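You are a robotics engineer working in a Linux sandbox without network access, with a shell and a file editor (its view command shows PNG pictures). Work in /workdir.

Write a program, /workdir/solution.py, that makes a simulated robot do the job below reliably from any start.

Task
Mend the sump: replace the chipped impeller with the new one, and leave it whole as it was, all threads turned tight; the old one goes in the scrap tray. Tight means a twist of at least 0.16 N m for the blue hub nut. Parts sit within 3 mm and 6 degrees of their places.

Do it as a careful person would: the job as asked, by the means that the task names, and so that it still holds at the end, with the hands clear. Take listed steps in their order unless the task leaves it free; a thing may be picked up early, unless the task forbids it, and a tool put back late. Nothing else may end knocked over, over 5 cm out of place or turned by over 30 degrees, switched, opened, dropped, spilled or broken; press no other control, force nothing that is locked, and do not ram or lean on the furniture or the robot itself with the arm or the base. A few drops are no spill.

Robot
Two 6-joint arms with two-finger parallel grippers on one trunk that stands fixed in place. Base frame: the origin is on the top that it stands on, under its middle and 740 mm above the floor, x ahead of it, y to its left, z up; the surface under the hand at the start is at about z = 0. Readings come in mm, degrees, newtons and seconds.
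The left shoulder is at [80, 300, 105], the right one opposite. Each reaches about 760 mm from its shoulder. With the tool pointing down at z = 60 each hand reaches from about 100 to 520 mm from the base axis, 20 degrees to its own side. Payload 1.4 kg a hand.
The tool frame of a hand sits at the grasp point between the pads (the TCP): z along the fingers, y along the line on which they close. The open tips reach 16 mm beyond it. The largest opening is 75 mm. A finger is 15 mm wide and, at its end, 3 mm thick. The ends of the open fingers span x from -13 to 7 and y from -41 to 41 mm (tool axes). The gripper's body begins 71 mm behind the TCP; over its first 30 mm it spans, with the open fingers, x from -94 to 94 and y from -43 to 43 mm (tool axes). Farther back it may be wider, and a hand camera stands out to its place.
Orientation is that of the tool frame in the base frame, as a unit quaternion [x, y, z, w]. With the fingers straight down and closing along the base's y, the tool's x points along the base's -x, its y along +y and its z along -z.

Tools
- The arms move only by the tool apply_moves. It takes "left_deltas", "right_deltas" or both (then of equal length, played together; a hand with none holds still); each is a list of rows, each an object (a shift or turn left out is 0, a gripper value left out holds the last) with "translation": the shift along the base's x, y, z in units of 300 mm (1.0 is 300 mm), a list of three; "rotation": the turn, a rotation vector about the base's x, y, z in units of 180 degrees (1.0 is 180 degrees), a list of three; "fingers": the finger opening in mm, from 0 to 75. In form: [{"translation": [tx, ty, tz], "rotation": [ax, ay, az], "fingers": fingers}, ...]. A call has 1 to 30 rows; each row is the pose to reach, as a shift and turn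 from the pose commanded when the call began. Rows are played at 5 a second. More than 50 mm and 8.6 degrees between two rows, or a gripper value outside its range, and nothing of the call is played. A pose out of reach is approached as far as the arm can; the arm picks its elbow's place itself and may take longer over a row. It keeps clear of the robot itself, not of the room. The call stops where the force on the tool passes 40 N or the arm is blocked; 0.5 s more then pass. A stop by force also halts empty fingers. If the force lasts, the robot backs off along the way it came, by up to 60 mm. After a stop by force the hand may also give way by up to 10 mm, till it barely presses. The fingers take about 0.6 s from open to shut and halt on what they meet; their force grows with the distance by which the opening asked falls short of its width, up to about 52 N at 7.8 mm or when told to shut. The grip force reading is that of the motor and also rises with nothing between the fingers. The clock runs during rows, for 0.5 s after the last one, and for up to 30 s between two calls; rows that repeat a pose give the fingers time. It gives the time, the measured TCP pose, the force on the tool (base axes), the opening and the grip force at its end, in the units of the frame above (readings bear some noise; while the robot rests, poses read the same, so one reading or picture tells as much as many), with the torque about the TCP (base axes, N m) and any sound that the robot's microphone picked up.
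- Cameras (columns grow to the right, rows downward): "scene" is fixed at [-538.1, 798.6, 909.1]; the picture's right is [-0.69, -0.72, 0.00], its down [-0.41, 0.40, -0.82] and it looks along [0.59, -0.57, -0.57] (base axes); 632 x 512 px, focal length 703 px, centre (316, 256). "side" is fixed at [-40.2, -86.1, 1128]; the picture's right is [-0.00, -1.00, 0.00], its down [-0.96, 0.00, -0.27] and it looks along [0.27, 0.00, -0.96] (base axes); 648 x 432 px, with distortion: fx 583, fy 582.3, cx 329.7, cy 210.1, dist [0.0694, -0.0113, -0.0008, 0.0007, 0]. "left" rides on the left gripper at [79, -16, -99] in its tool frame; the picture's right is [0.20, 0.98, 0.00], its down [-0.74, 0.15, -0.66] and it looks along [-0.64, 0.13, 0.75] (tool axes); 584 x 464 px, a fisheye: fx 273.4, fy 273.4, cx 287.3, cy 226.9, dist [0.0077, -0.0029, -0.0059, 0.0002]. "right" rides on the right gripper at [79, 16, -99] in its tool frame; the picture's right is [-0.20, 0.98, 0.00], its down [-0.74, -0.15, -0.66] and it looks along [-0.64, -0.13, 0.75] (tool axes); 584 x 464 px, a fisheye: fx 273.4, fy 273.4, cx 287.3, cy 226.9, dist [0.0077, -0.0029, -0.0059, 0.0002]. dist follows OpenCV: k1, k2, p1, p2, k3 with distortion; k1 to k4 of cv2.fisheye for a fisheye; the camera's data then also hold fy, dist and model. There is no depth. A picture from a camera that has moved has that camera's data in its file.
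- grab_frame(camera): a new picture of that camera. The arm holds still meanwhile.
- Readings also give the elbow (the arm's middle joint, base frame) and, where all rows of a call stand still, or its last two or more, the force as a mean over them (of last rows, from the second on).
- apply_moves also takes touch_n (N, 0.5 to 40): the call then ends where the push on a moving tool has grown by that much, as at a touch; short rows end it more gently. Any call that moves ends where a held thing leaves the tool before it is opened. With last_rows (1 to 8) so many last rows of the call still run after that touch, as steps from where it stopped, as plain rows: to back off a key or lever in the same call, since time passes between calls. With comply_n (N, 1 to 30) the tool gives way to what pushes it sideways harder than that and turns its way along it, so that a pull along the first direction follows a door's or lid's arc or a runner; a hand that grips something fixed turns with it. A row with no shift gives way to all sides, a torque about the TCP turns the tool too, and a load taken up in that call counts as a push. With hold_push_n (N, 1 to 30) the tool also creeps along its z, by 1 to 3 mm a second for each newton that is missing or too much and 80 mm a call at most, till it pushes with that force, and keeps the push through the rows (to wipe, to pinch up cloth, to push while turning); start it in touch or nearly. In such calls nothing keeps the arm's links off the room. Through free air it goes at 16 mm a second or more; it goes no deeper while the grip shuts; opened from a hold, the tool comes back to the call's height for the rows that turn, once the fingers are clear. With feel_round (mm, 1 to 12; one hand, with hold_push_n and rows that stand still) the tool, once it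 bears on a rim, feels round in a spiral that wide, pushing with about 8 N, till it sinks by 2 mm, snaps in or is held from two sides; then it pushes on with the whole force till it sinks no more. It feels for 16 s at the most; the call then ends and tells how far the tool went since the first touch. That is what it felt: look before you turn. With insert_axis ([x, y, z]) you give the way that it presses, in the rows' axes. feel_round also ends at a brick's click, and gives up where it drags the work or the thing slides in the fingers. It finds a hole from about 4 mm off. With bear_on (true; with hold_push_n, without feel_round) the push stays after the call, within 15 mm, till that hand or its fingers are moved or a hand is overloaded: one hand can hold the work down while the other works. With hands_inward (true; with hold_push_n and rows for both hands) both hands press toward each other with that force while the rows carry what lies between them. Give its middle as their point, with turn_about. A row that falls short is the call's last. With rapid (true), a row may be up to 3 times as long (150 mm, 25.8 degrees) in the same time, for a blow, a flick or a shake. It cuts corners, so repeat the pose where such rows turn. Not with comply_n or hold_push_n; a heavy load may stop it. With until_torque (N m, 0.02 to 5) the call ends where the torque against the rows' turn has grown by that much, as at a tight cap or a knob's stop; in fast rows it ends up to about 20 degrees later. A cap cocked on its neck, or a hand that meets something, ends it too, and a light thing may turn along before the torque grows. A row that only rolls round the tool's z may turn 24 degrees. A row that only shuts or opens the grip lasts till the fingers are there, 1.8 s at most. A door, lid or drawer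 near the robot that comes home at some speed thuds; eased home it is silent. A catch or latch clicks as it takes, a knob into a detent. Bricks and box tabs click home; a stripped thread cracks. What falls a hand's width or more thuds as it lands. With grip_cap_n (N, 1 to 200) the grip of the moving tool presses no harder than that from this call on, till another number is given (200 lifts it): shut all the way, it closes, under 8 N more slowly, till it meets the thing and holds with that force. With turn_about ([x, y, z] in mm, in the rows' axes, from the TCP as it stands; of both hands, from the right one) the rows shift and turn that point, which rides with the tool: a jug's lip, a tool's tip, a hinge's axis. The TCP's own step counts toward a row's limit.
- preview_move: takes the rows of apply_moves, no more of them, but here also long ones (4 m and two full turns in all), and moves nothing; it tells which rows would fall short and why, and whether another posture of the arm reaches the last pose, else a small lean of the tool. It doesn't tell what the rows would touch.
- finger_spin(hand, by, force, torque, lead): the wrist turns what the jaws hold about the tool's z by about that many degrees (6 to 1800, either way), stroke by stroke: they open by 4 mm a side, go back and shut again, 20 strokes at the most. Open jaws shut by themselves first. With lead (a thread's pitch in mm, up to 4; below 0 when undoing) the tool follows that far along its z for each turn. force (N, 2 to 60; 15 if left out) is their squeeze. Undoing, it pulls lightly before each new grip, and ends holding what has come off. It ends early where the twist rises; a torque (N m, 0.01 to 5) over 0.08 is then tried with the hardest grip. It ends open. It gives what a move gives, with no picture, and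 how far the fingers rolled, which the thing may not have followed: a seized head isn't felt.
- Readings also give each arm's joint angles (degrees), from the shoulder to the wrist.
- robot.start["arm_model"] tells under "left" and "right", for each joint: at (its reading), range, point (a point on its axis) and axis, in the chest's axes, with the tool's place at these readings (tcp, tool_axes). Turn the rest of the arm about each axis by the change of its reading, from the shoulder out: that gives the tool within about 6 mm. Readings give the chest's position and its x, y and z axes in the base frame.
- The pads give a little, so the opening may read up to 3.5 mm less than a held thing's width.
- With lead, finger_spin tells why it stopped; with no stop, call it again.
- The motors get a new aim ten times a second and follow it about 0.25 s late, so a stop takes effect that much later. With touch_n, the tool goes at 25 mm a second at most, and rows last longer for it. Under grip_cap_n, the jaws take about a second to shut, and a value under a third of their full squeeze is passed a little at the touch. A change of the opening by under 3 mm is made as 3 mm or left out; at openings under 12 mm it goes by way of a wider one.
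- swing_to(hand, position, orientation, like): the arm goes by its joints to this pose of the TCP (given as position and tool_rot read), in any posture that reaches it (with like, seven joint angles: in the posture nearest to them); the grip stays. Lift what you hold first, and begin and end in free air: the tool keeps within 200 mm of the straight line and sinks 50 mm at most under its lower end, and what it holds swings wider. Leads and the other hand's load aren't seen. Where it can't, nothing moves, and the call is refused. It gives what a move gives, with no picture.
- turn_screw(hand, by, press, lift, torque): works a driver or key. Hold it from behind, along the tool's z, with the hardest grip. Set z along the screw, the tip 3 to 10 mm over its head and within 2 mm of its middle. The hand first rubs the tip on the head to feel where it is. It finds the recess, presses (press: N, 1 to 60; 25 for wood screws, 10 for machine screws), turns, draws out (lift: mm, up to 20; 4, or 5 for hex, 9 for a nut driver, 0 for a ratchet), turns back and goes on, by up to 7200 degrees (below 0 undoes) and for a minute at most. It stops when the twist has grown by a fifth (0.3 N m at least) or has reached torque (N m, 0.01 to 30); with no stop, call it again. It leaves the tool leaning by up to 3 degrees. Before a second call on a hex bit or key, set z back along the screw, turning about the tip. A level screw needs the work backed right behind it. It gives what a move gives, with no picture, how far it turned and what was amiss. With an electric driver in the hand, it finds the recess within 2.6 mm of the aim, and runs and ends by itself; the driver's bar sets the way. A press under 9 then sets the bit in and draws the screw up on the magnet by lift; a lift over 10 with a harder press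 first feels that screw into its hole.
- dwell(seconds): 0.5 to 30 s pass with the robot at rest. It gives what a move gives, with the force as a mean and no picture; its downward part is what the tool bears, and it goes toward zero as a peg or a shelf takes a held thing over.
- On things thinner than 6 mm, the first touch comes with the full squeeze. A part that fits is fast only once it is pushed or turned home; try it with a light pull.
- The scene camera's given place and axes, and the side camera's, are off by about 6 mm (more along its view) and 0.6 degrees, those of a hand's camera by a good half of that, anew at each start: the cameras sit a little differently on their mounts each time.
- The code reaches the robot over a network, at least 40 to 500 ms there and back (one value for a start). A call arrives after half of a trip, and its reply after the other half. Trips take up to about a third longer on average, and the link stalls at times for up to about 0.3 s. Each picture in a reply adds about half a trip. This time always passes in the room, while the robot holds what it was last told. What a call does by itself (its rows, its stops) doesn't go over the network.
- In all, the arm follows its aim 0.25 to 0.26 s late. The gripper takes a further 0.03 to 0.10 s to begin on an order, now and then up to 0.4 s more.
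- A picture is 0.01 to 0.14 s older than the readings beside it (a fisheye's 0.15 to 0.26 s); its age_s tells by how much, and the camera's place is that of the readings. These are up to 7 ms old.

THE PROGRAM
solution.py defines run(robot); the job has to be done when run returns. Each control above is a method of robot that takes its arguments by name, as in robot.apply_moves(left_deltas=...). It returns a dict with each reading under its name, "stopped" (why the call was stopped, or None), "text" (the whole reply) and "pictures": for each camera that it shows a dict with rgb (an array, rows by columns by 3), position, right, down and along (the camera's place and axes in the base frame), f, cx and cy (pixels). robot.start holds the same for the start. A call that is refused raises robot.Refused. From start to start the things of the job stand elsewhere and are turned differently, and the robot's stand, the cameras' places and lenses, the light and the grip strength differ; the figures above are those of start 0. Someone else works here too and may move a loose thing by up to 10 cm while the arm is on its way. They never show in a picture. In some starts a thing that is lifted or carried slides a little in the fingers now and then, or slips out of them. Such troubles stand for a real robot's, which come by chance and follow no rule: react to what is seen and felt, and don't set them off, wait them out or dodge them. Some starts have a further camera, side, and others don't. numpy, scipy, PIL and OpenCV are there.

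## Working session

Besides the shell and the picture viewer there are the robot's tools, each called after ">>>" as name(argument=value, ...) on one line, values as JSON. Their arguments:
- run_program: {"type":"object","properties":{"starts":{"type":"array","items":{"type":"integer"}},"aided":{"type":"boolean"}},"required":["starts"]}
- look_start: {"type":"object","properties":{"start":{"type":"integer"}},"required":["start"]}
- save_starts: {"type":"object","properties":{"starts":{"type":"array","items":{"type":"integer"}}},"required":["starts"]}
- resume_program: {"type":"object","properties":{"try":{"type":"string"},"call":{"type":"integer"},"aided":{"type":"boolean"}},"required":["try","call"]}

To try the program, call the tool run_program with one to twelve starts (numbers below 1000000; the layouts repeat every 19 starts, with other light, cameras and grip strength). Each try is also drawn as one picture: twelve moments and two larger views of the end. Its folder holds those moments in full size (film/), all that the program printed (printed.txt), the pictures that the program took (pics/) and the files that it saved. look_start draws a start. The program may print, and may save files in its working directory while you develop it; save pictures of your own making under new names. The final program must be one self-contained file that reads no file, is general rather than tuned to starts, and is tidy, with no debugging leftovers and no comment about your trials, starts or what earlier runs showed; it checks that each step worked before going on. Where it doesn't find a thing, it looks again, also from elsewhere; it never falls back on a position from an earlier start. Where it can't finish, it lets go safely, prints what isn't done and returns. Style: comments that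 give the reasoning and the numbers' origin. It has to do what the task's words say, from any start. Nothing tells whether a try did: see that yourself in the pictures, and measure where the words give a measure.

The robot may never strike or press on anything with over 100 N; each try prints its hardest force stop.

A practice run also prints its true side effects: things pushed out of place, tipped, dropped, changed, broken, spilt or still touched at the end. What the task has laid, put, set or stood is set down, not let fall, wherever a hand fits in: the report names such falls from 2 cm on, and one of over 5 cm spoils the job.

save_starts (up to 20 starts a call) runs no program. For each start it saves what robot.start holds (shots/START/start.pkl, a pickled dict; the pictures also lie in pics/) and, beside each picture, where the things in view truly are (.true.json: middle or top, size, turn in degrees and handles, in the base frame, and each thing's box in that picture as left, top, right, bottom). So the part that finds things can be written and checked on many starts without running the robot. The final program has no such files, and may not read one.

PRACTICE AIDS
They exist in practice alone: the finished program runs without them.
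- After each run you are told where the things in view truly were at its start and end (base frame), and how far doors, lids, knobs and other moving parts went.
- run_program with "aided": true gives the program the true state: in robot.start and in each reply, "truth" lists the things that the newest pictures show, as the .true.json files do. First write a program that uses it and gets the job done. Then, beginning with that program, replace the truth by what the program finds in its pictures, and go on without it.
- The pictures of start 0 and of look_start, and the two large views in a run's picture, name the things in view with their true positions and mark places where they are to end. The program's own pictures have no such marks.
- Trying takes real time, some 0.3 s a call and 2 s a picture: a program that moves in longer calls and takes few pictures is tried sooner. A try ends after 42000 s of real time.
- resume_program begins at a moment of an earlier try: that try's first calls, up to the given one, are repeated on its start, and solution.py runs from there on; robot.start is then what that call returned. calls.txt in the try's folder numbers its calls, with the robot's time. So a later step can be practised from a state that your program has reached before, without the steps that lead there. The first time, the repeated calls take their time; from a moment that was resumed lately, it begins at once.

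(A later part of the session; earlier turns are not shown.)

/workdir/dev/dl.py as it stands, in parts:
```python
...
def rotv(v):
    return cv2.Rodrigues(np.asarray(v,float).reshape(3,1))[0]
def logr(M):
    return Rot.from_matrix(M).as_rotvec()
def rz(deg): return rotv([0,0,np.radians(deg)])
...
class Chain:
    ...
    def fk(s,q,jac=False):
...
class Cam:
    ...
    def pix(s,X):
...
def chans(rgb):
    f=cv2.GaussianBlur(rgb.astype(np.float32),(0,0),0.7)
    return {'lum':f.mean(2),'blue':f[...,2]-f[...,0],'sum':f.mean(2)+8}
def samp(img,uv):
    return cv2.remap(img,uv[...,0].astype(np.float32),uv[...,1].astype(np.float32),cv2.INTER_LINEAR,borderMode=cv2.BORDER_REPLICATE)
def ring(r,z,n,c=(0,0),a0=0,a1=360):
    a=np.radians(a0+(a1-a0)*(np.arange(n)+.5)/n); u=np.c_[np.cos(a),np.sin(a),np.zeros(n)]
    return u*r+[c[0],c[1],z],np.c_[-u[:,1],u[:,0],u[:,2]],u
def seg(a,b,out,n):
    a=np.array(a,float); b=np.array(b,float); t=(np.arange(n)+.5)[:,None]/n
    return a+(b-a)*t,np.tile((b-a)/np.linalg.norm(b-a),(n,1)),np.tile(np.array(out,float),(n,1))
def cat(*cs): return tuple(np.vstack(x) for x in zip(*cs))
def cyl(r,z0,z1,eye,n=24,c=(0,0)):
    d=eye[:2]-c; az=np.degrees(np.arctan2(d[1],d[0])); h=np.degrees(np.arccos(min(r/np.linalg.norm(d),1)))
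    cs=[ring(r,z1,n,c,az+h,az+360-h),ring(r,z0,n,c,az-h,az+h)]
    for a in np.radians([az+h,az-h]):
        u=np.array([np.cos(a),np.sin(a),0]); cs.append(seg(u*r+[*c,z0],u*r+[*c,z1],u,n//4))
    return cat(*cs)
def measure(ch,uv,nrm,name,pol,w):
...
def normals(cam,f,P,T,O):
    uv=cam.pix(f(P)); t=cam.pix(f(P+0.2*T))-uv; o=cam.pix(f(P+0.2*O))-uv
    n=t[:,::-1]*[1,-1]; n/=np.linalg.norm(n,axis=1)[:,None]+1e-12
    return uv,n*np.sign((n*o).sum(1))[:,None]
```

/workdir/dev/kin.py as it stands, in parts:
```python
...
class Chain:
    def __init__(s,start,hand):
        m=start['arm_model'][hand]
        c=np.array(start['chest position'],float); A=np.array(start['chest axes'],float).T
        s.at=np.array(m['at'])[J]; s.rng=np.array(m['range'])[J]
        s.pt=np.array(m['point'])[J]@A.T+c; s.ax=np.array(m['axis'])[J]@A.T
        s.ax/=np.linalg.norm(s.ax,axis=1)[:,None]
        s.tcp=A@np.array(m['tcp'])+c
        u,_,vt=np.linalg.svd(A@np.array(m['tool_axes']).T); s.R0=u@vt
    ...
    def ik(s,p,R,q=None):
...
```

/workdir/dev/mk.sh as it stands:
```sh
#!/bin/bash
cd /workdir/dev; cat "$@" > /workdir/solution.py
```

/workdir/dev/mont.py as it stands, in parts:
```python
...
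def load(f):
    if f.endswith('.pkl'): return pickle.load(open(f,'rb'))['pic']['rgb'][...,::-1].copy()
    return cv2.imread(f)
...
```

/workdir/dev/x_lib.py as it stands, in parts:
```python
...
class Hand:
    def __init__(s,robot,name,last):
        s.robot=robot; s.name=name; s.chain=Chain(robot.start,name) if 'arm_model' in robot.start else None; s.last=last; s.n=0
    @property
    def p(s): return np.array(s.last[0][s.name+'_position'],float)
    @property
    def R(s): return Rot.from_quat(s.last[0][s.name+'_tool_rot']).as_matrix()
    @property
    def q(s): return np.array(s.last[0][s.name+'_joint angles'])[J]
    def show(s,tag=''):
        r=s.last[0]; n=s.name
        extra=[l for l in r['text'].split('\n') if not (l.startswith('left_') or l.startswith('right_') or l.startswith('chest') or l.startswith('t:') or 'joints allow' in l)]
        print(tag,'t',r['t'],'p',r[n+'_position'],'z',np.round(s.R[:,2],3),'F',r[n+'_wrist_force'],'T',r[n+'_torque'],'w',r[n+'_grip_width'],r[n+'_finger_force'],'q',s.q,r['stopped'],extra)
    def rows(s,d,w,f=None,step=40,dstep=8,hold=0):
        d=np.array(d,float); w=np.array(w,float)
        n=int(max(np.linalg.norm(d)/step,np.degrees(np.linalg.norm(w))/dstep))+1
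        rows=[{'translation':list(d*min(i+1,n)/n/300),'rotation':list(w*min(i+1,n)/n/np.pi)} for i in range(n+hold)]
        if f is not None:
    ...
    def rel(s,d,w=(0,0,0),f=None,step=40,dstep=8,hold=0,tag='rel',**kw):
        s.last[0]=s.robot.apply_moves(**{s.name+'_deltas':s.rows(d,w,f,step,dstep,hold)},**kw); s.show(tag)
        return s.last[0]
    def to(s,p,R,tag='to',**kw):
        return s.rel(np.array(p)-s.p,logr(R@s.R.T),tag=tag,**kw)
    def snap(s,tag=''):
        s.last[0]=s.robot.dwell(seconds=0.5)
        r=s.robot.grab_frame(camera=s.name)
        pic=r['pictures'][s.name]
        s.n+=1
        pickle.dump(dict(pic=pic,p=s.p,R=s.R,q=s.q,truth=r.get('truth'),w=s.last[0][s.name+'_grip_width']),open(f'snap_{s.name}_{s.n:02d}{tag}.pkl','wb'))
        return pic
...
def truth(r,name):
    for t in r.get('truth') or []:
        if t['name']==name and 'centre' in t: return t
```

View /tmp/m.png

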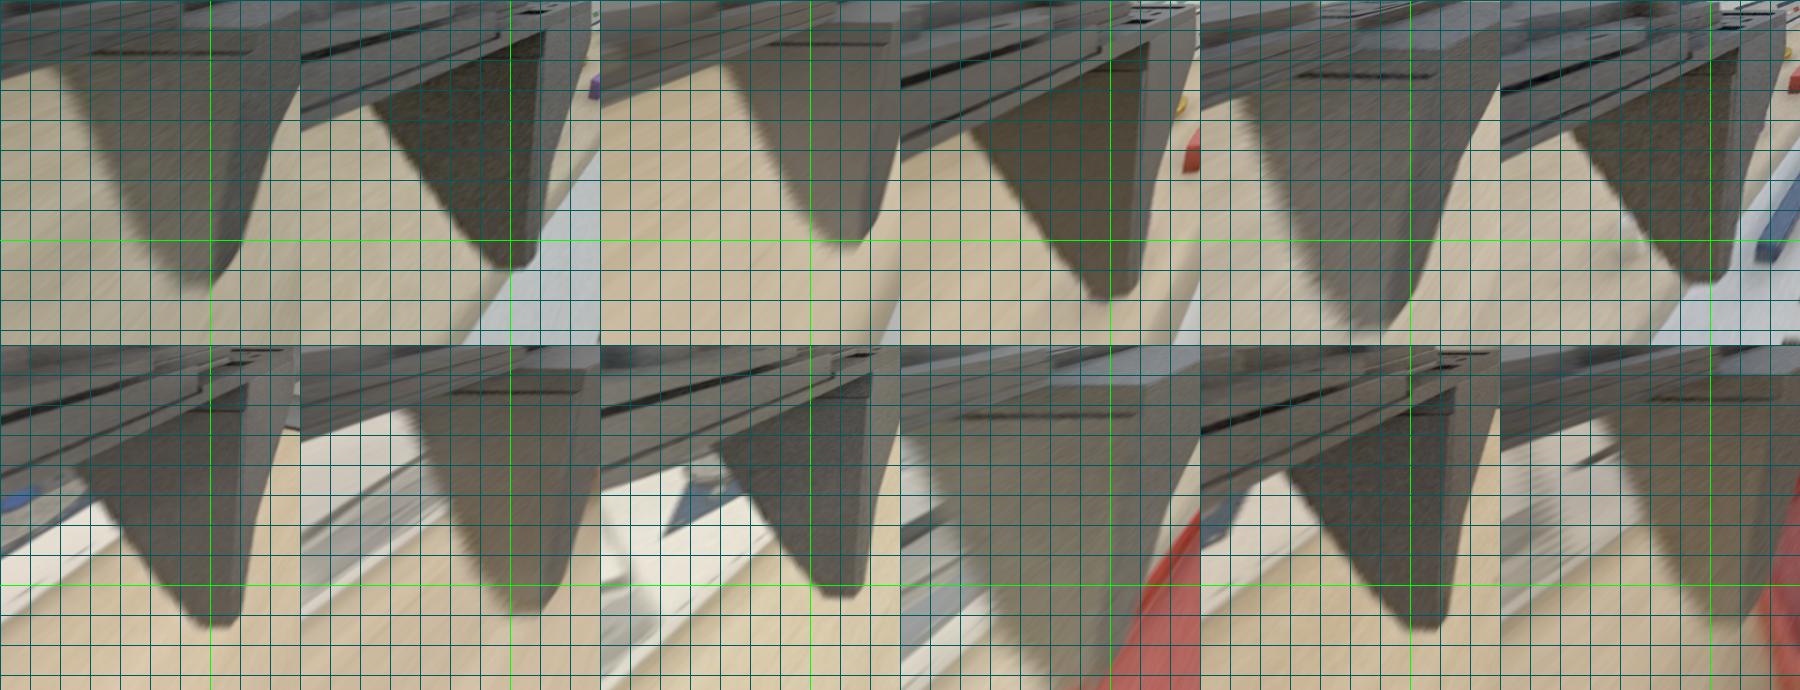

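```bash
cd /workdir/dev; cat > ba2.py <<'E'
import os; os.environ['OMP_NUM_THREADS']='1'; os.environ['OPENBLAS_NUM_THREADS']='1'
from dl import *
import pickle,sys,glob
def mount(hand):
    s=1 if hand=='left' else -1
    M=np.array([[0.203*s,-0.7385,-0.643],[0.979,0.1535*s,0.133*s],[0,-0.6567,0.754]])
    u,_,vt=np.linalg.svd(M); return np.array([79.1,-16.2*s,-99.0]),u@vt
# lines: two ends (x, y beyond pad, z)
L0=np.array([[[-35,0,-30],[-11,0,9]],[[8,6,-12],[6,3,11]],[[12,19,-52],[9,10,-26]],[[6,0.7,15.3],[6,2.3,15.3]]],float)
OUT=[(-1,-1,0),(1,1,0),(1,1,0),(1,0,1)]; N=[14,8,8,2]
def model(L,w,eye):
    cs=[]
    for s in(-1,1):
        for l,o,n in zip(L,OUT,N):
            e=(l+[0,w/2,0])*[1,s,1]
            o=np.array(o)*[1,s,1]
            if abs(o[1]): o=o*[0,1,0]
            cs.append(seg(e[0],e[1],o,n))
    return cat(*cs)
groups=[]
for st in range(19):
    d=pickle.load(open(f'/workdir/shots/{st}/start.pkl','rb'))
    for hand in('left','right'):
        vs=[(d['pictures'][hand],d[hand+'_grip_width'])]
        for f in sorted(glob.glob(f'/workdir/runs/004_start{st}/snap_{hand}_0[1-4]f.pkl')):
            e=pickle.load(open(f,'rb')); vs.append((e['pic'],e['w']))
        groups.append(dict(st=st,hand=hand,vs=[(Cam(p),chans(p['rgb']),w) for p,w in vs]))
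def tf(g,x):
    c,R=mount(g['hand']); c=c+x[:3]; R=rotv(x[3:6]/100)@R
    return lambda P:(P-c)@R
X=np.zeros((len(groups),7)); L=L0.copy()
G=np.array(np.meshgrid(*[np.arange(-7,7.1,1)]*3)).reshape(3,-1).T
for i,g in enumerate(groups):
    cam,ch,w=g['vs'][0]; P,T,O=model(L,w,None); f=tf(g,X[i]); uv,n=normals(cam,f,P,T,O)
    U=cam.pix(f(P[None]-G[:,None])); lg=np.log(ch['sum'])
    sc=np.clip(samp(lg,U+2.5*n)-samp(lg,U-2.5*n),-.3,.6).mean(1)-0.0005*(G**2).sum(1)
    X[i,:3]=G[sc.argmax()]
for it,ww in enumerate([6,4,3,2,2,2]):
    obs=[]
    for i,g in enumerate(groups):
        o=[]
        for cam,ch,w in g['vs']:
            P,T,O=model(L,w,None); uv,n=normals(cam,tf(g,X[i]),P,T,O); s,gr=measure(ch,uv,n,'lum',1,ww)
            ok=gr>0.12
            if w<50: ok[:14]=False if g['hand']=='left' else ok[:14]; ok[32:46]=False if g['hand']=='right' else ok[32:46]
            o.append((ok,uv+n*s[:,None],n))
        obs.append(o)
    def rg(i,x,L):
        g=groups[i]; f=tf(g,x); r=[]
        for (cam,ch,w),(ok,m,n) in zip(g['vs'],obs[i]):
            r.append((((cam.pix(f(model(L,w,None)[0][ok]))-m[ok])*n[ok]).sum(1)+x[6])/0.3)
        return np.concatenate(r),x/[2,2,2,.4,.4,.4,.15]
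    for k in range(4):
        n=7*len(groups)+24; H=np.zeros((n,n)); b=np.zeros(n); al=[]
        for i in range(len(groups)):
            r,pr=rg(i,X[i],L); wt=np.r_[1/(1+(r/(ww))**2),np.ones(7)]; r0=np.r_[r,pr]; al.append(r)
            Jm=np.array([np.concatenate(rg(i,X[i]+e[:7],L+e[7:].reshape(L.shape)))-r0 for e in np.eye(31)*1e-4]).T/1e-4
            idx=np.r_[7*i:7*i+7,n-24:n]; H[np.ix_(idx,idx)]+=Jm.T@(Jm*wt[:,None]); b[idx]+=Jm.T@(wt*r0)
        pw=np.tile([1/25,1/9,100],8)*1.0; pw[[19,22]]=100; pw[[18,21]]=1
        pw[[20,23]]=0.3
        H[n-24:,n-24:]+=np.diag(pw); b[n-24:]+=pw*(L-L0).ravel()
        dx=-np.linalg.solve(H,b); X+=dx[:-24].reshape(-1,7); L+=dx[-24:].reshape(L.shape)
    print(ww,np.median(abs(np.concatenate(al)))*.3)
print(np.round(L,2).tolist())
for h in(0,1): print(X[h::2].mean(0).round(2),X[h::2].std(0).round(2))
for g,x,a in zip(groups,X,al):
    if g['st'] in(0,1,15) or np.median(abs(a))>.7: print(g['st'],g['hand'],x.round(2),len(a),np.median(abs(a)).round(2))
pickle.dump({(g['st'],g['hand']):x for g,x in zip(groups,X)},open('mounts.pkl','wb'))
E
time python3 ba2.py
```

```text
6 0.09954903031475625
4 0.09598258492399933
3 0.09061164718511633
2 0.08756778213517989
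2 0.08585985327396031
2 0.08670208562910368
[[[-45.31, 2.0, -30.0], [-9.81, -0.18, 9.0]], [[6.4, 7.59, -12.0], [6.4, 3.5, 11.0]], [[6.34, 24.24, -52.0], [6.72, 13.08, -26.0]], [[6.31, 0.7, 14.56], [7.04, 2.29, 13.91]]]
[ 1.01  0.18  0.08 -0.25 -0.02 -0.27  0.  ] [3.01 1.44 3.42 0.33 0.29 0.4  0.05]
[-1.14  0.51 -0.11 -0.35  0.01 -0.23  0.  ] [1.93 1.99 2.35 0.33 0.24 0.32 0.05]
0 left [ 2.54 -0.98  3.08  0.04 -0.22 -0.14  0.  ] 290 0.37
0 right [-1.7  -0.82  1.05 -0.84  0.09 -0.2  -0.06] 265 0.4
1 left [-2.63  1.56  0.04 -0.24  0.   -0.34  0.03] 285 0.29
1 right [-2.78  3.47  3.35  0.23 -0.46 -0.78  0.04] 264 0.29
15 left [ 6.79 -2.1  -4.46  0.29  0.06 -0.41  0.09] 288 0.26
15 right [-2.24 -0.16 -0.01 -0.4  -0.3   0.17 -0.02] 276 0.24
real	0m13.092s
user	0m12.575s
sys	0m0.462s
```

```bash
cd /workdir/dev; cat > ba3.py <<'E'
import os; os.environ['OMP_NUM_THREADS']='1'; os.environ['OPENBLAS_NUM_THREADS']='1'
from dl import *
import pickle,sys,glob
D=dict(ph=100,pz=4,ri=82,zi=75,ro=88.6,zo=75.5,nr=16.6,br=4.6,bp=87.7,bz=7,n0=115,n1=135)
FREE=['ph','pz','ri','zi','ro','zo','nr','bp','br','bz','n0','n1']
def model(D,eye):
    h=D['ph']; out=[]
    for k in range(4):
        Q=rz(90*k); e=Q.T@eye; z=0 if e[0]>h else D['pz']
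        P,T,O=seg([h,-h+4,z],[h,h-4,z],[1,0,0],30); out.append(('blue',-1,(P@Q.T,T@Q.T,O@Q.T)))
        out.append(('lum',-1,cyl(D['br'],D['pz'],D['bz'],eye,8,(Q@[D['bp'],D['bp'],0])[:2])))
    out.append(('lum',-1,ring(D['ri'],D['zi'],90)))
    out.append(('lum',1,ring(D['ro'],D['zo'],90)))
    out.append(('blue',-1,cyl(D['nr'],D['n0'],D['n1'],eye)))
    return out
def vis(P,eye):
    def at(z): return P+(eye-P)*((z-P[:,2])/(eye[2]-P[:,2]))[:,None]
    ok=np.ones(len(P),bool)
    for z,r in[(76,90),(45,85),(20,75)]: ok&=~((P[:,2]<z-12)&(np.hypot(*at(z)[:,:2].T)<r))
    for z in(97,110):
        a=at(z); ok&=~((P[:,2]<z-5)&(abs(a[:,0])<24)&(abs(a[:,1])<153))
    a=at(135); ok&=~((P[:,2]<100)&(np.hypot(*a[:,:2].T)<22))
    return ok
C={0:[283,60,0],1:[233,-40,0],15:[283,10,0]}
out=[]
for st in C:
  for hand in('left','right'):
    fs=sorted(glob.glob(f'/workdir/runs/004_start{st}/snap_{hand}_*s.pkl'))
    if st==0 and hand=='left': fs+=sorted(glob.glob('/workdir/runs/003_start0/snap_left_0[1-7].pkl'))
    ds=[pickle.load(open(f,'rb')) for f in fs]
    mx=np.max([chans(d['pic']['rgb'])['lum']/np.median(d['pic']['rgb']) for d in ds],0)
    dark=cv2.dilate(cv2.morphologyEx((mx<0.8).astype(np.uint8),cv2.MORPH_OPEN,np.ones((3,3))),np.ones((9,9)))
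    x=np.zeros(6)
    for d in ds:
        cam=Cam(d['pic']); ch=chans(cam.rgb); c0=cam.c-C[st]
        def pose(x): return c0+x[:3],rotv(x[3:6]/100)@cam.R
        x=np.zeros(6); c,R=pose(x); sc=0
        G=np.array(np.meshgrid(*[np.arange(-40,41,1.5)]*2)).reshape(2,-1).T
        for name,pol,(P,T,O) in model(D,c):
            uv,n=normals(cam,lambda P:(P-c)@R,P,T,O); ok=vis(P,c)
            if ok.any():
                U=uv[ok][None]+G[:,None]; n=n[ok]
                sc=sc+np.clip(pol*(samp(ch[name],U+4*n)-samp(ch[name],U-4*n))/samp(ch['sum'],U),-.5,.5).sum(1)
        g=G[sc.argmax()]; x[3:]=R@[g[1],-g[0],0]/273*100
        for w in[12,8,5,3,2,2]:
            c,R=pose(x); o=[]
            for name,pol,(P,T,O) in model(D,c):
                uv,n=normals(cam,lambda P:(P-c)@R,P,T,O); s,g=measure(ch,uv,n,name,pol,w)
                o.append((vis(P,c)&(g>0.06)&(samp(dark,uv[None])[0]==0)&(uv>3).all(1)&(uv<[580,460]).all(1),uv+n*s[:,None],n))
            eye=c
            def res(x,dd=None):
                c,R=pose(x); Dn=D if dd is None else dict(D,**{k:D[k]+e for k,e in zip(FREE,dd)})
                return np.concatenate([((cam.pix((P[ok]-c)@R)-m[ok])*n[ok]).sum(1) for (_,_,(P,T,O)),(ok,m,n) in zip(model(Dn,eye),o)])
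            for k in range(2):
                r=res(x); Jm=np.array([res(x+e)-r for e in np.eye(6)*1e-3]).T/1e-3; wt=1/(1+(r/max(w/5,.4))**2)
                x=x-np.linalg.solve(Jm.T@(Jm*wt[:,None])+np.eye(6)*.02,Jm.T@(wt*r))
        r=res(x); Jm=np.array([res(x+e[:6],e[6:])-r for e in np.eye(6+len(FREE))*1e-3]).T/1e-3; wt=1/(1+(r/.4)**2)
        c,R=pose(x)
        out.append(dict(st=st,hand=hand,q=d['q'],p=d['p'],Rt=d['R'],c0=cam.c,R0=cam.R,x=x,J=Jm*np.sqrt(wt)[:,None],r=r*np.sqrt(wt)))
        print(st,hand,d['q'],x[:3].round(1),np.degrees(x[3:]/100).round(2),len(r),np.median(abs(r)).round(2)) if len(out)%4==0 or np.median(abs(r))>.3 else 0
pickle.dump((D,FREE,out),open('views.pkl','wb'))
E
time python3 ba3.py
cat > ba4.py <<'E'
import os; os.environ['OMP_NUM_THREADS']='1'; os.environ['OPENBLAS_NUM_THREADS']='1'
from dl import *
import pickle
np.set_printoptions(suppress=True,linewidth=170,precision=2)
D,FREE,V=pickle.load(open('views.pkl','rb')); M=pickle.load(open('mounts.pkl','rb'))
keys=sorted({(v['st'],v['hand']) for v in V}); ch={k:Chain(pickle.load(open(f'/workdir/shots/{k[0]}/start.pkl','rb')),k[1]) for k in keys}
e=[]
for v in V:
    p,R,Jm=ch[v['st'],v['hand']].fk(v['q'],True); v['Jq']=Jm
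    e.append(np.r_[p-v['p'],np.degrees(logr(R@v['Rt'].T)),v['Rt'].T@(v['c0']-v['p']),R.T@(v['c0']-p)])
    v['Jq'][:3]+=np.cross(Jm[3:].T,v['c0']-p).T
e=np.array(e); print('fk-read',e[:,:6].std(0)); 
for h in('left','right'):
    m=np.array([v['hand']==h for v in V]); print(h,e[m,6:].mean(0),e[m,6:].std(0))
nd=len(FREE); nk=14
for sp,sr in[(1,.3),(.5,.15)]:
    n=nd+nk*len(keys)+6*len(V); A=[]; b=[]
    for i,v in enumerate(V):
        k=keys.index((v['st'],v['hand'])); iv=nd+nk*len(keys)+6*i; ik=nd+nk*k
        a=np.zeros((len(v['r']),n)); a[:,iv:iv+6]=v['J'][:,:6]; a[:,:nd]=v['J'][:,6:]; A.append(a/.6); b.append((v['J'][:,:6]@v['x']-v['r'])/.6)
        a=np.zeros((6,n)); a[:,iv:iv+6]=np.eye(6); a[:,ik:ik+6]=-v['Jq']*np.r_[1,1,1,100,100,100][:,None]
        a[:3,ik+6:ik+9]=-v['Rt']; a[3:,ik+9:ik+12]=-v['Rt']; a[:2,ik+12:ik+14]=-np.eye(2)
        A.append(a/np.r_[[sp]*3,[sr*1.745]*3][:,None]); b.append(np.zeros(6)); v['row']=a
    for k,key in enumerate(keys):
        sd=np.r_[[3]*6,[.7]*3,[.4]*3,.3,.3]; a=np.zeros((nk,n)); a[:,nd+nk*k:nd+nk*k+nk]=np.diag(1/sd); A.append(a); b.append(np.r_[np.zeros(6),M[key][:6],0,0]/sd)
    a=np.zeros((nd,n)); a[:,:nd]=np.eye(nd)/3; A.append(a); b.append(np.zeros(nd))
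    X=np.linalg.lstsq(np.vstack(A),np.concatenate(b),rcond=None)[0]
    print({k:round(float(D[k]+x),2) for k,x in zip(FREE,X)})
    r=np.array([v['row']@X for v in V]); r[:,3:]*=.573; print('resid',r.std(0),abs(r).max(0))
for k,key in enumerate(keys): print(key,X[nd+nk*k:nd+nk*k+nk],M[key][:3])
E
python3 ba4.py
```

```text
0 left [47.4 14.6 78.1 78.6 90.3  0.3] [ 1.3  4.6 -2.3] [ 1.51  0.77 -1.4 ] 222 0.2
0 left [ 46.6  -7.5 110.3  77.2  89.7  -0.6] [ 1.7  5.  -0.9] [ 1.17  0.92 -1.46] 180 0.16
0 left [ 52.6  13.4  80.2  78.9  90.5 -44. ] [ 5.6  4.6 -2.7] [ 1.58  0.84 -1.36] 244 0.22
0 right [58.3 -8.5 93.5 82.  90.5  0.5] [ 8.5 -5.2  3.8] [-3.15  0.21  1.32] 219 0.21
0 right [52.8 18.9 74.5 63.8 87.8 54.5] [ 5.4 -6.6 -6.6] [-2.56  0.05  1.46] 190 0.16
1 left [62.  -8.4 93.2 82.3 90.1 -0.7] [ 0.3 -2.3  1.3] [ 1.63 -2.22  1.54] 242 0.2
1 left [ 68.7  13.8  79.4  68.9  91.7 -54.1] [-4.  -3.3  4.2] [ 1.41 -2.12  1.56] 209 0.2
1 right [ 56.7 -12.7  97.   82.7  90.5   0.6] [-0.1  4.  -1.7] [-0.73 -0.48  1.69] 247 0.2
1 right [49.6  4.6 88.8 75.3 88.6 53.1] [ 1.1  1.  -3.2] [-0.71 -0.26  2.07] 224 0.16
15 left [52.3 -9.  94.2 81.8 90.4  0.2] [ 0.1 10.5  6. ] [2.56 2.68 0.02] 255 0.17
15 left [ 58.5  12.5  80.8  71.   91.8 -53.5] [ 9.1 12.6  0.1] [3.34 2.44 0.01] 237 0.18
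15 right [53.7 -8.  93.4 81.8 90.  -0.2] [-3.9  9.  -0.5] [ 2.56 -3.28  2.1 ] 260 0.25
15 right [48.5 14.5 77.9 69.6 88.6 54.1] [-9.1  4.  -0.7] [ 2.33 -4.11  2.25] 211 0.2
15 right [ 60.3  13.9  78.6  69.5  91.5 -53.3] [-11.   15.1   8.2] [ 2.02 -1.93 -1.91] 132 0.33
fk-read [0.22 0.25 0.25 0.06 0.07 0.06]
left [ 79.08 -16.25 -99.22  78.98 -16.37 -99.3 ] [0.34 0.51 0.16 0.36 0.43 0.21]
right [ 79.2   16.5  -98.9   79.14  16.42 -99.08] [0.62 0.45 0.34 0.6  0.43 0.26]
{'ph': 100.15, 'pz': 3.54, 'ri': 82.03, 'zi': 74.61, 'ro': 88.61, 'zo': 75.03, 'nr': 16.97, 'bp': 87.71, 'br': 4.52, 'bz': 6.74, 'n0': 115.03, 'n1': 131.94}
resid [0.94 0.84 0.85 0.12 0.2  0.4 ] [3.22 3.15 3.06 0.4  0.74 2.5 ]
{'ph': 100.16, 'pz': 3.44, 'ri': 82.02, 'zi': 74.56, 'ro': 88.6, 'zo': 74.98, 'nr': 16.97, 'bp': 87.71, 'br': 4.51, 'bz': 6.67, 'n0': 114.99, 'n1': 131.84}
resid [0.74 0.61 0.68 0.11 0.17 0.26] [2.44 2.24 2.42 0.32 0.57 1.39]
(0, 'left') [-0.41  0.75 -0.39  1.28  0.13 -1.94  2.54 -1.01  3.19  0.06 -0.09 -0.11  0.25 -0.1 ] [ 2.54 -0.98  3.08]
(0, 'right') [-0.41  1.16 -0.94  2.25  1.27 -2.09 -1.59 -1.28  1.12 -0.73  0.21 -0.04  0.54 -0.18] [-1.7  -0.82  1.05]
(1, 'left') [ 0.99  0.34 -0.23  0.36  2.97  1.45 -2.39  1.62  0.15 -0.17 -0.08 -0.39 -0.04  0.04] [-2.63  1.56  0.04]
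(1, 'right') [ 0.39  0.35 -0.07  0.29  0.13 -1.06 -2.93  3.29  3.33  0.38 -0.39 -0.73 -0.12  0.03] [-2.78  3.47  3.35]
(15, 'left') [-1.39  1.94 -1.08  2.68 -0.58 -1.67  6.53 -1.57 -4.5   0.31  0.31 -0.59  0.59  0.02] [ 6.79 -2.1  -4.46]
(15, 'right') [ 2.28 -1.17  0.56 -2.95  1.42  0.04 -1.4   0.74 -0.33 -0.63 -0.9  -0.15 -1.17  0.24] [-2.24 -0.16 -0.01]
real	0m9.282s
user	0m9.305s
sys	0m0.163s
```

```bash
cd /workdir
cd dev; python3 - <<'E'
import pickle,json
d=pickle.load(open('/workdir/shots/0/start.pkl','rb'))
open('x_st0.py','w').write('ST0='+repr({k:d[k] for k in('arm_model','chest position','chest axes')})+'\n')
s=open('x_lib.py').read()
s=s.replace("s.chain=Chain(robot.start,name) if 'arm_model' in robot.start else None","s.chain=Chain(robot.start if 'arm_model' in robot.start else ST0,name); s.dq=np.array({'left':[-.41,.75,-.39,1.28,.13,-1.94],'right':[-0.41,1.16,-0.94,2.25,1.27,-2.09]}[name])")
s=s.replace("print(tag,'t',r['t'],'p',r[n+'_position'],'z',np.round(s.R[:,2],3),","log(tag,'t',r['t'],'P',s.true[0].round(1),'z',np.round(s.true[1][:,2],3),'yaw',round(float(np.degrees(np.arctan2(-s.true[1][0,1],s.true[1][1,1]))),1),")
s=s.replace("    def snap(","""    @property
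    def true(s): return s.chain.fk(s.q+s.dq)
    def go(s,p,R,tag='go',**kw):
        q=s.chain.ik(np.array(p,float),R,s.q+s.dq); return s.to(*s.chain.fk(q-s.dq),tag=tag,**kw)
    def call(s,fn,**kw):
        s.last[0]=getattr(s.robot,fn)(**kw); s.show(fn); return s.last[0]
    def snap(""")
s+='''
np.set_printoptions(suppress=True,linewidth=200)
def log(*a):
    with open('log.txt','a') as f: print(*a,file=f)
def tr(last,*names):
    for n in names:
        t=truth(last[0],n); log('   TRUE',n,t and (t['centre'],t['yaw'],t['tilt']))
'''
open('x_lib.py','w').write(s)
E
cat > e3.py <<'E'
def run(robot):
    last=[robot.start]; L=Hand(robot,'left',last); az=-47
    L.go([340,280,190],pose(0,15))
    L.go([283,60,170],pose(az,8,0))
    L.go([283,60,150],pose(az,0,0),f=55); L.go([283,60,150],pose(az,0,0))
    L.go([283,60,133],pose(az,0,0)); L.go([283,60,133],pose(az,0,0)); L.snap()
    for i in range(8):
        r=L.call('finger_spin',hand='left',by=-180,force=20,lead=-2); L.snap(); tr(last,'blue hub nut','spare spray arm')
        if r['left_grip_width']<36: break
    L.rel([0,0,20],[0.03,0.04,0]); L.snap(); tr(last,'blue hub nut')
E
./mk.sh kin.py x_st0.py x_lib.py e3.py
```

```text
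(no output)
```

>>> run_program(starts=[0], aided=true)

```text
start 0: the program ran to its end; ended at 555 s after 35 calls; force stops 0; side effects: none; picture: runs/005_start0/film.png
truly, at the start (base frame, mm): new impeller middle [83.0, 150.0, 11.0], turned 133.0 degrees; filter screen middle [283.0, 60.0, 83.0], turned -90.0 degrees; spare spray arm middle [283.0, 60.0, 104.0], turned -90.0 degrees; blue hub nut middle [283.0, 60.0, 125.0], turned -90.0 degrees; scrap tray top [314.0, -146.0, 4.0], turned 109.0 degrees; sump leaflet middle [506.0, -240.0, 133.0], turned -89.0 degrees; white key cap middle [348.0, 450.0, 14.0], turned -95.0 degrees; scrap tray middle [314.0, -146.0, 13.0], turned -71.0 degrees; purple key cap middle [348.0, 510.0, 14.0], turned -85.0 degrees; panel fascia middle [233.0, 475.0, 21.0], turned -92.0 degrees; thumb nut middle [418.0, 540.0, 8.0], turned -90.0 degrees; red key cap middle [348.0, 570.0, 14.0], turned -100.0 degrees; thumb nut middle [418.0, 610.0, 8.0], turned -90.0 degrees; green key cap middle [348.0, 630.0, 14.0], turned -80.0 degrees; grey bonnet middle [173.0, -600.0, 30.0], turned -90.0 degrees
truly, at the end (base frame, mm): new impeller middle [83.0, 150.0, 11.0], turned 133.0 degrees; filter screen middle [283.0, 59.0, 83.0], turned -91.0 degrees; spare spray arm middle [283.0, 59.0, 104.0], turned -106.0 degrees; blue hub nut middle [283.0, 60.0, 126.0], turned 11.0 degrees; scrap tray top [314.0, -146.0, 4.0], turned 109.0 degrees; sump leaflet middle [506.0, -240.0, 133.0], turned -89.0 degrees; scrap tray middle [314.0, -146.0, 13.0], turned -71.0 degrees; grey bonnet middle [173.0, -600.0, 30.0], turned -90.0 degrees; white key cap middle [348.0, 450.0, 14.0], turned -95.0 degrees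; panel fascia middle [233.0, 475.0, 21.0], turned -92.0 degrees
```

```bash
cd /workdir; d=$(ls -d runs/* | tail -1); echo $d; cat $d/log.txt
```

```text
runs/005_start0
go t 1.2 P [340.3 281.2 191.4] z [ 0.253 -0.001 -0.967] yaw -0.2 F [2.1, 0.2, -0.6] T [-0.04, -0.06, -0.04] w 74.9 0.0 q [ 4.3 -0.9 89.1 75.5 90.8  5.5] None []
go t 3.1 P [282.6  60.9 170.5] z [ 0.102 -0.104 -0.989] yaw -46.3 F [-4.8, 4.8, -5.0] T [-0.04, -0.1, -0.01] w 74.9 0.1 q [47.5 14.5 76.3 79.2 90.1  2.7] None []
go t 4.1 P [283.3  59.9 150.6] z [ 0.002 -0.004 -1.   ] yaw -47.3 F [1.7, -1.0, 0.2] T [-0.02, 0.0, 0.05] w 55.0 0.1 q [47.5 22.1 71.5 84.5 89.8  1.7] None []
go t 4.9 P [282.9  59.6 150.6] z [ 0.002 -0.004 -1.   ] yaw -47.4 F [0.2, -0.3, -1.1] T [-0.01, 0.0, -0.03] w 55.0 0.1 q [47.6 22.1 71.5 84.5 89.8  1.7] None []
go t 5.8 P [282.1  60.1 129.1] z [-0.007  0.006 -1.   ] yaw -47.1 F [4.6, -5.4, 3.1] T [0.04, 0.06, 0.03] w 55.0 0.1 q [47.6 22.  76.7 80.2 89.8  2. ] None []
go t 6.8 P [281.9  59.6 131.4] z [-0.004  0.005 -1.   ] yaw -46.9 F [5.9, -5.4, 2.3] T [0.04, 0.09, 0.05] w 55.0 0.0 q [47.7 21.9 76.3 80.5 89.9  2.3] None []
finger_spin t 81.7 P [282.7  62.7 133.2] z [ 0.006 -0.005 -1.   ] yaw 76.0 F [-0.3, 0.2, -0.5] T [0.02, 0.0, 0.0] w 74.5 0.1 q [ 40.3   5.8  96.2  75.9  89.9 117.8] None ['fingers rolled: -103.0', 'strokes: 5']
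   TRUE blue hub nut ([283.0, 60.0, 126.0], 11.0, 0)
   TRUE spare spray arm ([283.0, 60.0, 104.0], -90.0, 0)
finger_spin t 141.5 P [284.1  64.7 128.2] z [-0.022 -0.006 -1.   ] yaw 76.9 F [-0.8, -0.8, 0.9] T [0.05, 0.03, 0.0] w 40.2 19.6 q [ 39.3   6.7  96.4  76.   88.8 117.7] the arm has no room for the strokes ['fingers rolled: -3.0', 'strokes: 3', 'stopped: the arm has no room for the strokes']
   TRUE blue hub nut ([283.0, 60.0, 126.0], 11.0, 0)
   TRUE spare spray arm ([284.0, 60.0, 104.0], -88.0, 0)
finger_spin t 208.3 P [285.1  66.3 122.9] z [-0.024 -0.012 -1.   ] yaw 77.3 F [0.5, -1.2, 0.2] T [0.0, 0.04, 0.03] w 74.9 0.0 q [ 38.8   6.5  97.9  74.6  88.5 117.6] None ['fingers rolled: -3.0', 'strokes: 3']
   TRUE blue hub nut ([283.0, 60.0, 126.0], 11.0, 0)
   TRUE spare spray arm ([283.0, 60.0, 104.0], -90.0, 0)
finger_spin t 278.2 P [285.3  70.  115.8] z [-0.036 -0.009 -0.999] yaw 78.1 F [0.3, -1.0, -0.2] T [0.01, 0.07, -0.01] w 74.9 0.0 q [ 38.1   6.6  99.4  73.7  88.2 117.7] None ['fingers rolled: -3.0', 'strokes: 3']
   TRUE blue hub nut ([283.0, 60.0, 126.0], 11.0, 0)
   TRUE spare spray arm ([284.0, 60.0, 104.0], -92.0, 0)
finger_spin t 348.1 P [285.1  73.3 113.9] z [-0.03  -0.016 -0.999] yaw 78.6 F [-0.4, 0.9, -0.4] T [-0.01, 0.02, 0.01] w 74.9 0.1 q [ 37.6   5.6 101.   72.6  88.1 117.7] None ['fingers rolled: -3.0', 'strokes: 3']
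   TRUE blue hub nut ([283.0, 60.0, 126.0], 11.0, 0)
   TRUE spare spray arm ([284.0, 60.0, 104.0], -101.0, 0)
finger_spin t 412.5 P [285.7  72.3 112.5] z [-0.032 -0.024 -0.999] yaw 71.9 F [1.0, -0.8, 1.7] T [0.05, 0.0, -0.05] w 74.9 0.0 q [ 37.1   6.7 100.2  72.1  87.7 110.5] None ['fingers rolled: -3.0', 'strokes: 3']
   TRUE blue hub nut ([283.0, 60.0, 126.0], 11.0, 0)
   TRUE spare spray arm ([283.0, 59.0, 104.0], -109.0, 0)
finger_spin t 482.2 P [284.8  72.1 107.9] z [-0.019 -0.02  -1.   ] yaw 70.6 F [0.9, 0.0, 0.4] T [0.03, 0.06, -0.02] w 74.9 0.1 q [ 37.5   6.4 101.5  70.6  88.3 109.6] None ['fingers rolled: -12.0', 'strokes: 3']
   TRUE blue hub nut ([283.0, 60.0, 126.0], 11.0, 0)
   TRUE spare spray arm ([283.0, 60.0, 104.0], -113.0, 0)
finger_spin t 551.7 P [285.2  71.2 102.1] z [-0.012 -0.021 -1.   ] yaw 70.8 F [-0.1, 0.4, -0.4] T [-0.02, 0.0, -0.05] w 74.9 0.1 q [ 37.7   6.4 102.8  69.   88.5 110. ] None ['fingers rolled: -3.0', 'strokes: 3']
   TRUE blue hub nut ([283.0, 60.0, 126.0], 11.0, 0)
   TRUE spare spray arm ([283.0, 59.0, 104.0], -106.0, 0)
rel t 553.8 P [284.2  71.7 121.7] z [-0.051  0.006 -0.999] yaw 71.1 F [-4.1, 2.9, -3.8] T [-0.02, -0.05, -0.02] w 74.9 0.1 q [ 37.7   8.3  96.1  76.5  88.4 110.3] None []
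   TRUE blue hub nut ([283.0, 60.0, 126.0], 11.0, 0)
```

```bash
cd /workdir
cd dev; cat > e4.py <<'E'
def run(robot):
    last=[robot.start]; L=Hand(robot,'left',last); rng=np.random.default_rng(1); rec=[]
    L.go([330,290,170],pose(0,10))
    for p0,R0 in[([280,170,200],pose(-30,15)),([200,290,110],pose(0,0,40))]:
        last[0]=robot.swing_to(hand='left',position=p0,orientation=list(Rot.from_matrix(R0).as_quat())); L.show('swing')
        cp,cR=np.array(p0,float),R0; q0=L.chain.ik(cp,cR,L.q); rec.append((q0,L.q,last[0]['left_wrist_force'],last[0]['left_torque']))
        offs=[np.ones(6)*a for a in[2,1.7,1.4,1.1,.8,.5,.2,-.1,-.4,-2,-1.7,-1.4,-1.1,-.8,-.5,-.2,.1]]+[rng.uniform(-4,4,6) for _ in range(14)]
        for o in offs:
            p,R=L.chain.fk(q0+o); L.rel(p-cp,logr(R@cR.T)); cp,cR=p,R
            rec.append((q0+o,L.q,last[0]['left_wrist_force'],last[0]['left_torque']))
        last[0]=robot.dwell(seconds=3); rec.append((q0+o,L.q,last[0]['left_wrist_force'],last[0]['left_torque']))
    pickle.dump(rec,open('rec.pkl','wb'))
E
./mk.sh kin.py x_st0.py x_lib.py e4.py
```

```text
(no output)
```

>>> run_program(starts=[0,15])

```text
start 0: the program ran to its end; ended at 67 s after 67 calls; force stops 0; side effects: none; picture: runs/006_start0/film.png
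truly, at the start (base frame, mm): new impeller middle [83.0, 150.0, 11.0], turned 133.0 degrees; filter screen middle [283.0, 60.0, 83.0], turned -90.0 degrees; spare spray arm middle [283.0, 60.0, 104.0], turned -90.0 degrees; blue hub nut middle [283.0, 60.0, 125.0], turned -90.0 degrees; scrap tray top [314.0, -146.0, 4.0], turned 109.0 degrees; sump leaflet middle [506.0, -240.0, 133.0], turned -89.0 degrees; white key cap middle [348.0, 450.0, 14.0], turned -95.0 degrees; scrap tray middle [314.0, -146.0, 13.0], turned -71.0 degrees; purple key cap middle [348.0, 510.0, 14.0], turned -85.0 degrees; panel fascia middle [233.0, 475.0, 21.0], turned -92.0 degrees; thumb nut middle [418.0, 540.0, 8.0], turned -90.0 degrees; red key cap middle [348.0, 570.0, 14.0], turned -100.0 degrees; thumb nut middle [418.0, 610.0, 8.0], turned -90.0 degrees; green key cap middle [348.0, 630.0, 14.0], turned -80.0 degrees; grey bonnet middle [173.0, -600.0, 30.0], turned -90.0 degrees
truly, at the end (base frame, mm): new impeller middle [83.0, 150.0, 11.0], turned 133.0 degrees; filter screen middle [283.0, 60.0, 83.0], turned -90.0 degrees; spare spray arm middle [283.0, 60.0, 104.0], turned -90.0 degrees; blue hub nut middle [283.0, 60.0, 125.0], turned -90.0 degrees; scrap tray top [314.0, -146.0, 4.0], turned 109.0 degrees; sump leaflet middle [506.0, -240.0, 133.0], turned -89.0 degrees; scrap tray middle [314.0, -146.0, 13.0], turned -71.0 degrees; panel fascia middle [233.0, 475.0, 21.0], turned -92.0 degrees; white key cap middle [348.0, 450.0, 14.0], turned -95.0 degrees; purple key cap middle [348.0, 510.0, 14.0], turned -85.0 degrees; red key cap middle [348.0, 570.0, 14.0], turned -100.0 degrees; thumb nut middle [418.0, 540.0, 8.0], turned -90.0 degrees; green key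 cap middle [348.0, 630.0, 14.0], turned -80.0 degrees; grey bonnet middle [173.0, -600.0, 30.0], turned -90.0 degrees; thumb nut middle [418.0, 610.0, 8.0], turned -90.0 degrees

start 15: the program ran to its end; ended at 64 s after 67 calls; force stops 0; side effects: none; picture: runs/006_start15/film.png
truly, at the start (base frame, mm): new impeller middle [219.0, 171.0, 11.0], turned 75.0 degrees; filter screen middle [283.0, 10.0, 83.0], turned -90.0 degrees; spare spray arm middle [283.0, 10.0, 104.0], turned -90.0 degrees; blue hub nut middle [283.0, 10.0, 125.0], turned -90.0 degrees; scrap tray top [258.0, -183.0, 4.0], turned 104.0 degrees; sump leaflet middle [541.0, -321.0, 133.0], turned -86.0 degrees; white key cap middle [348.0, 400.0, 14.0], turned -95.0 degrees; purple key cap middle [348.0, 460.0, 14.0], turned -85.0 degrees; scrap tray middle [258.0, -183.0, 13.0], turned -76.0 degrees; thumb nut middle [418.0, 490.0, 8.0], turned -90.0 degrees; panel fascia middle [233.0, 425.0, 21.0], turned -92.0 degrees; red key cap middle [348.0, 520.0, 14.0], turned -100.0 degrees; thumb nut middle [418.0, 560.0, 8.0], turned -90.0 degrees; green key cap middle [348.0, 580.0, 14.0], turned -80.0 degrees; grey bonnet middle [173.0, -650.0, 30.0], turned -90.0 degrees
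truly, at the end (base frame, mm): new impeller middle [219.0, 171.0, 11.0], turned 75.0 degrees; filter screen middle [283.0, 10.0, 83.0], turned -90.0 degrees; spare spray arm middle [283.0, 10.0, 104.0], turned -90.0 degrees; blue hub nut middle [283.0, 10.0, 125.0], turned -90.0 degrees; scrap tray top [258.0, -183.0, 4.0], turned 104.0 degrees; sump leaflet middle [541.0, -321.0, 133.0], turned -86.0 degrees; panel fascia middle [233.0, 425.0, 21.0], turned -92.0 degrees; white key cap middle [348.0, 400.0, 14.0], turned -95.0 degrees; scrap tray middle [258.0, -183.0, 13.0], turned -76.0 degrees; purple key cap middle [348.0, 460.0, 14.0], turned -85.0 degrees; red key cap middle [348.0, 520.0, 14.0], turned -100.0 degrees; thumb nut middle [418.0, 490.0, 8.0], turned -90.0 degrees; green key cap middle [348.0, 580.0, 14.0], turned -80.0 degrees; thumb nut middle [418.0, 560.0, 8.0], turned -90.0 degrees; grey bonnet middle [173.0, -650.0, 30.0], turned -90.0 degrees
```

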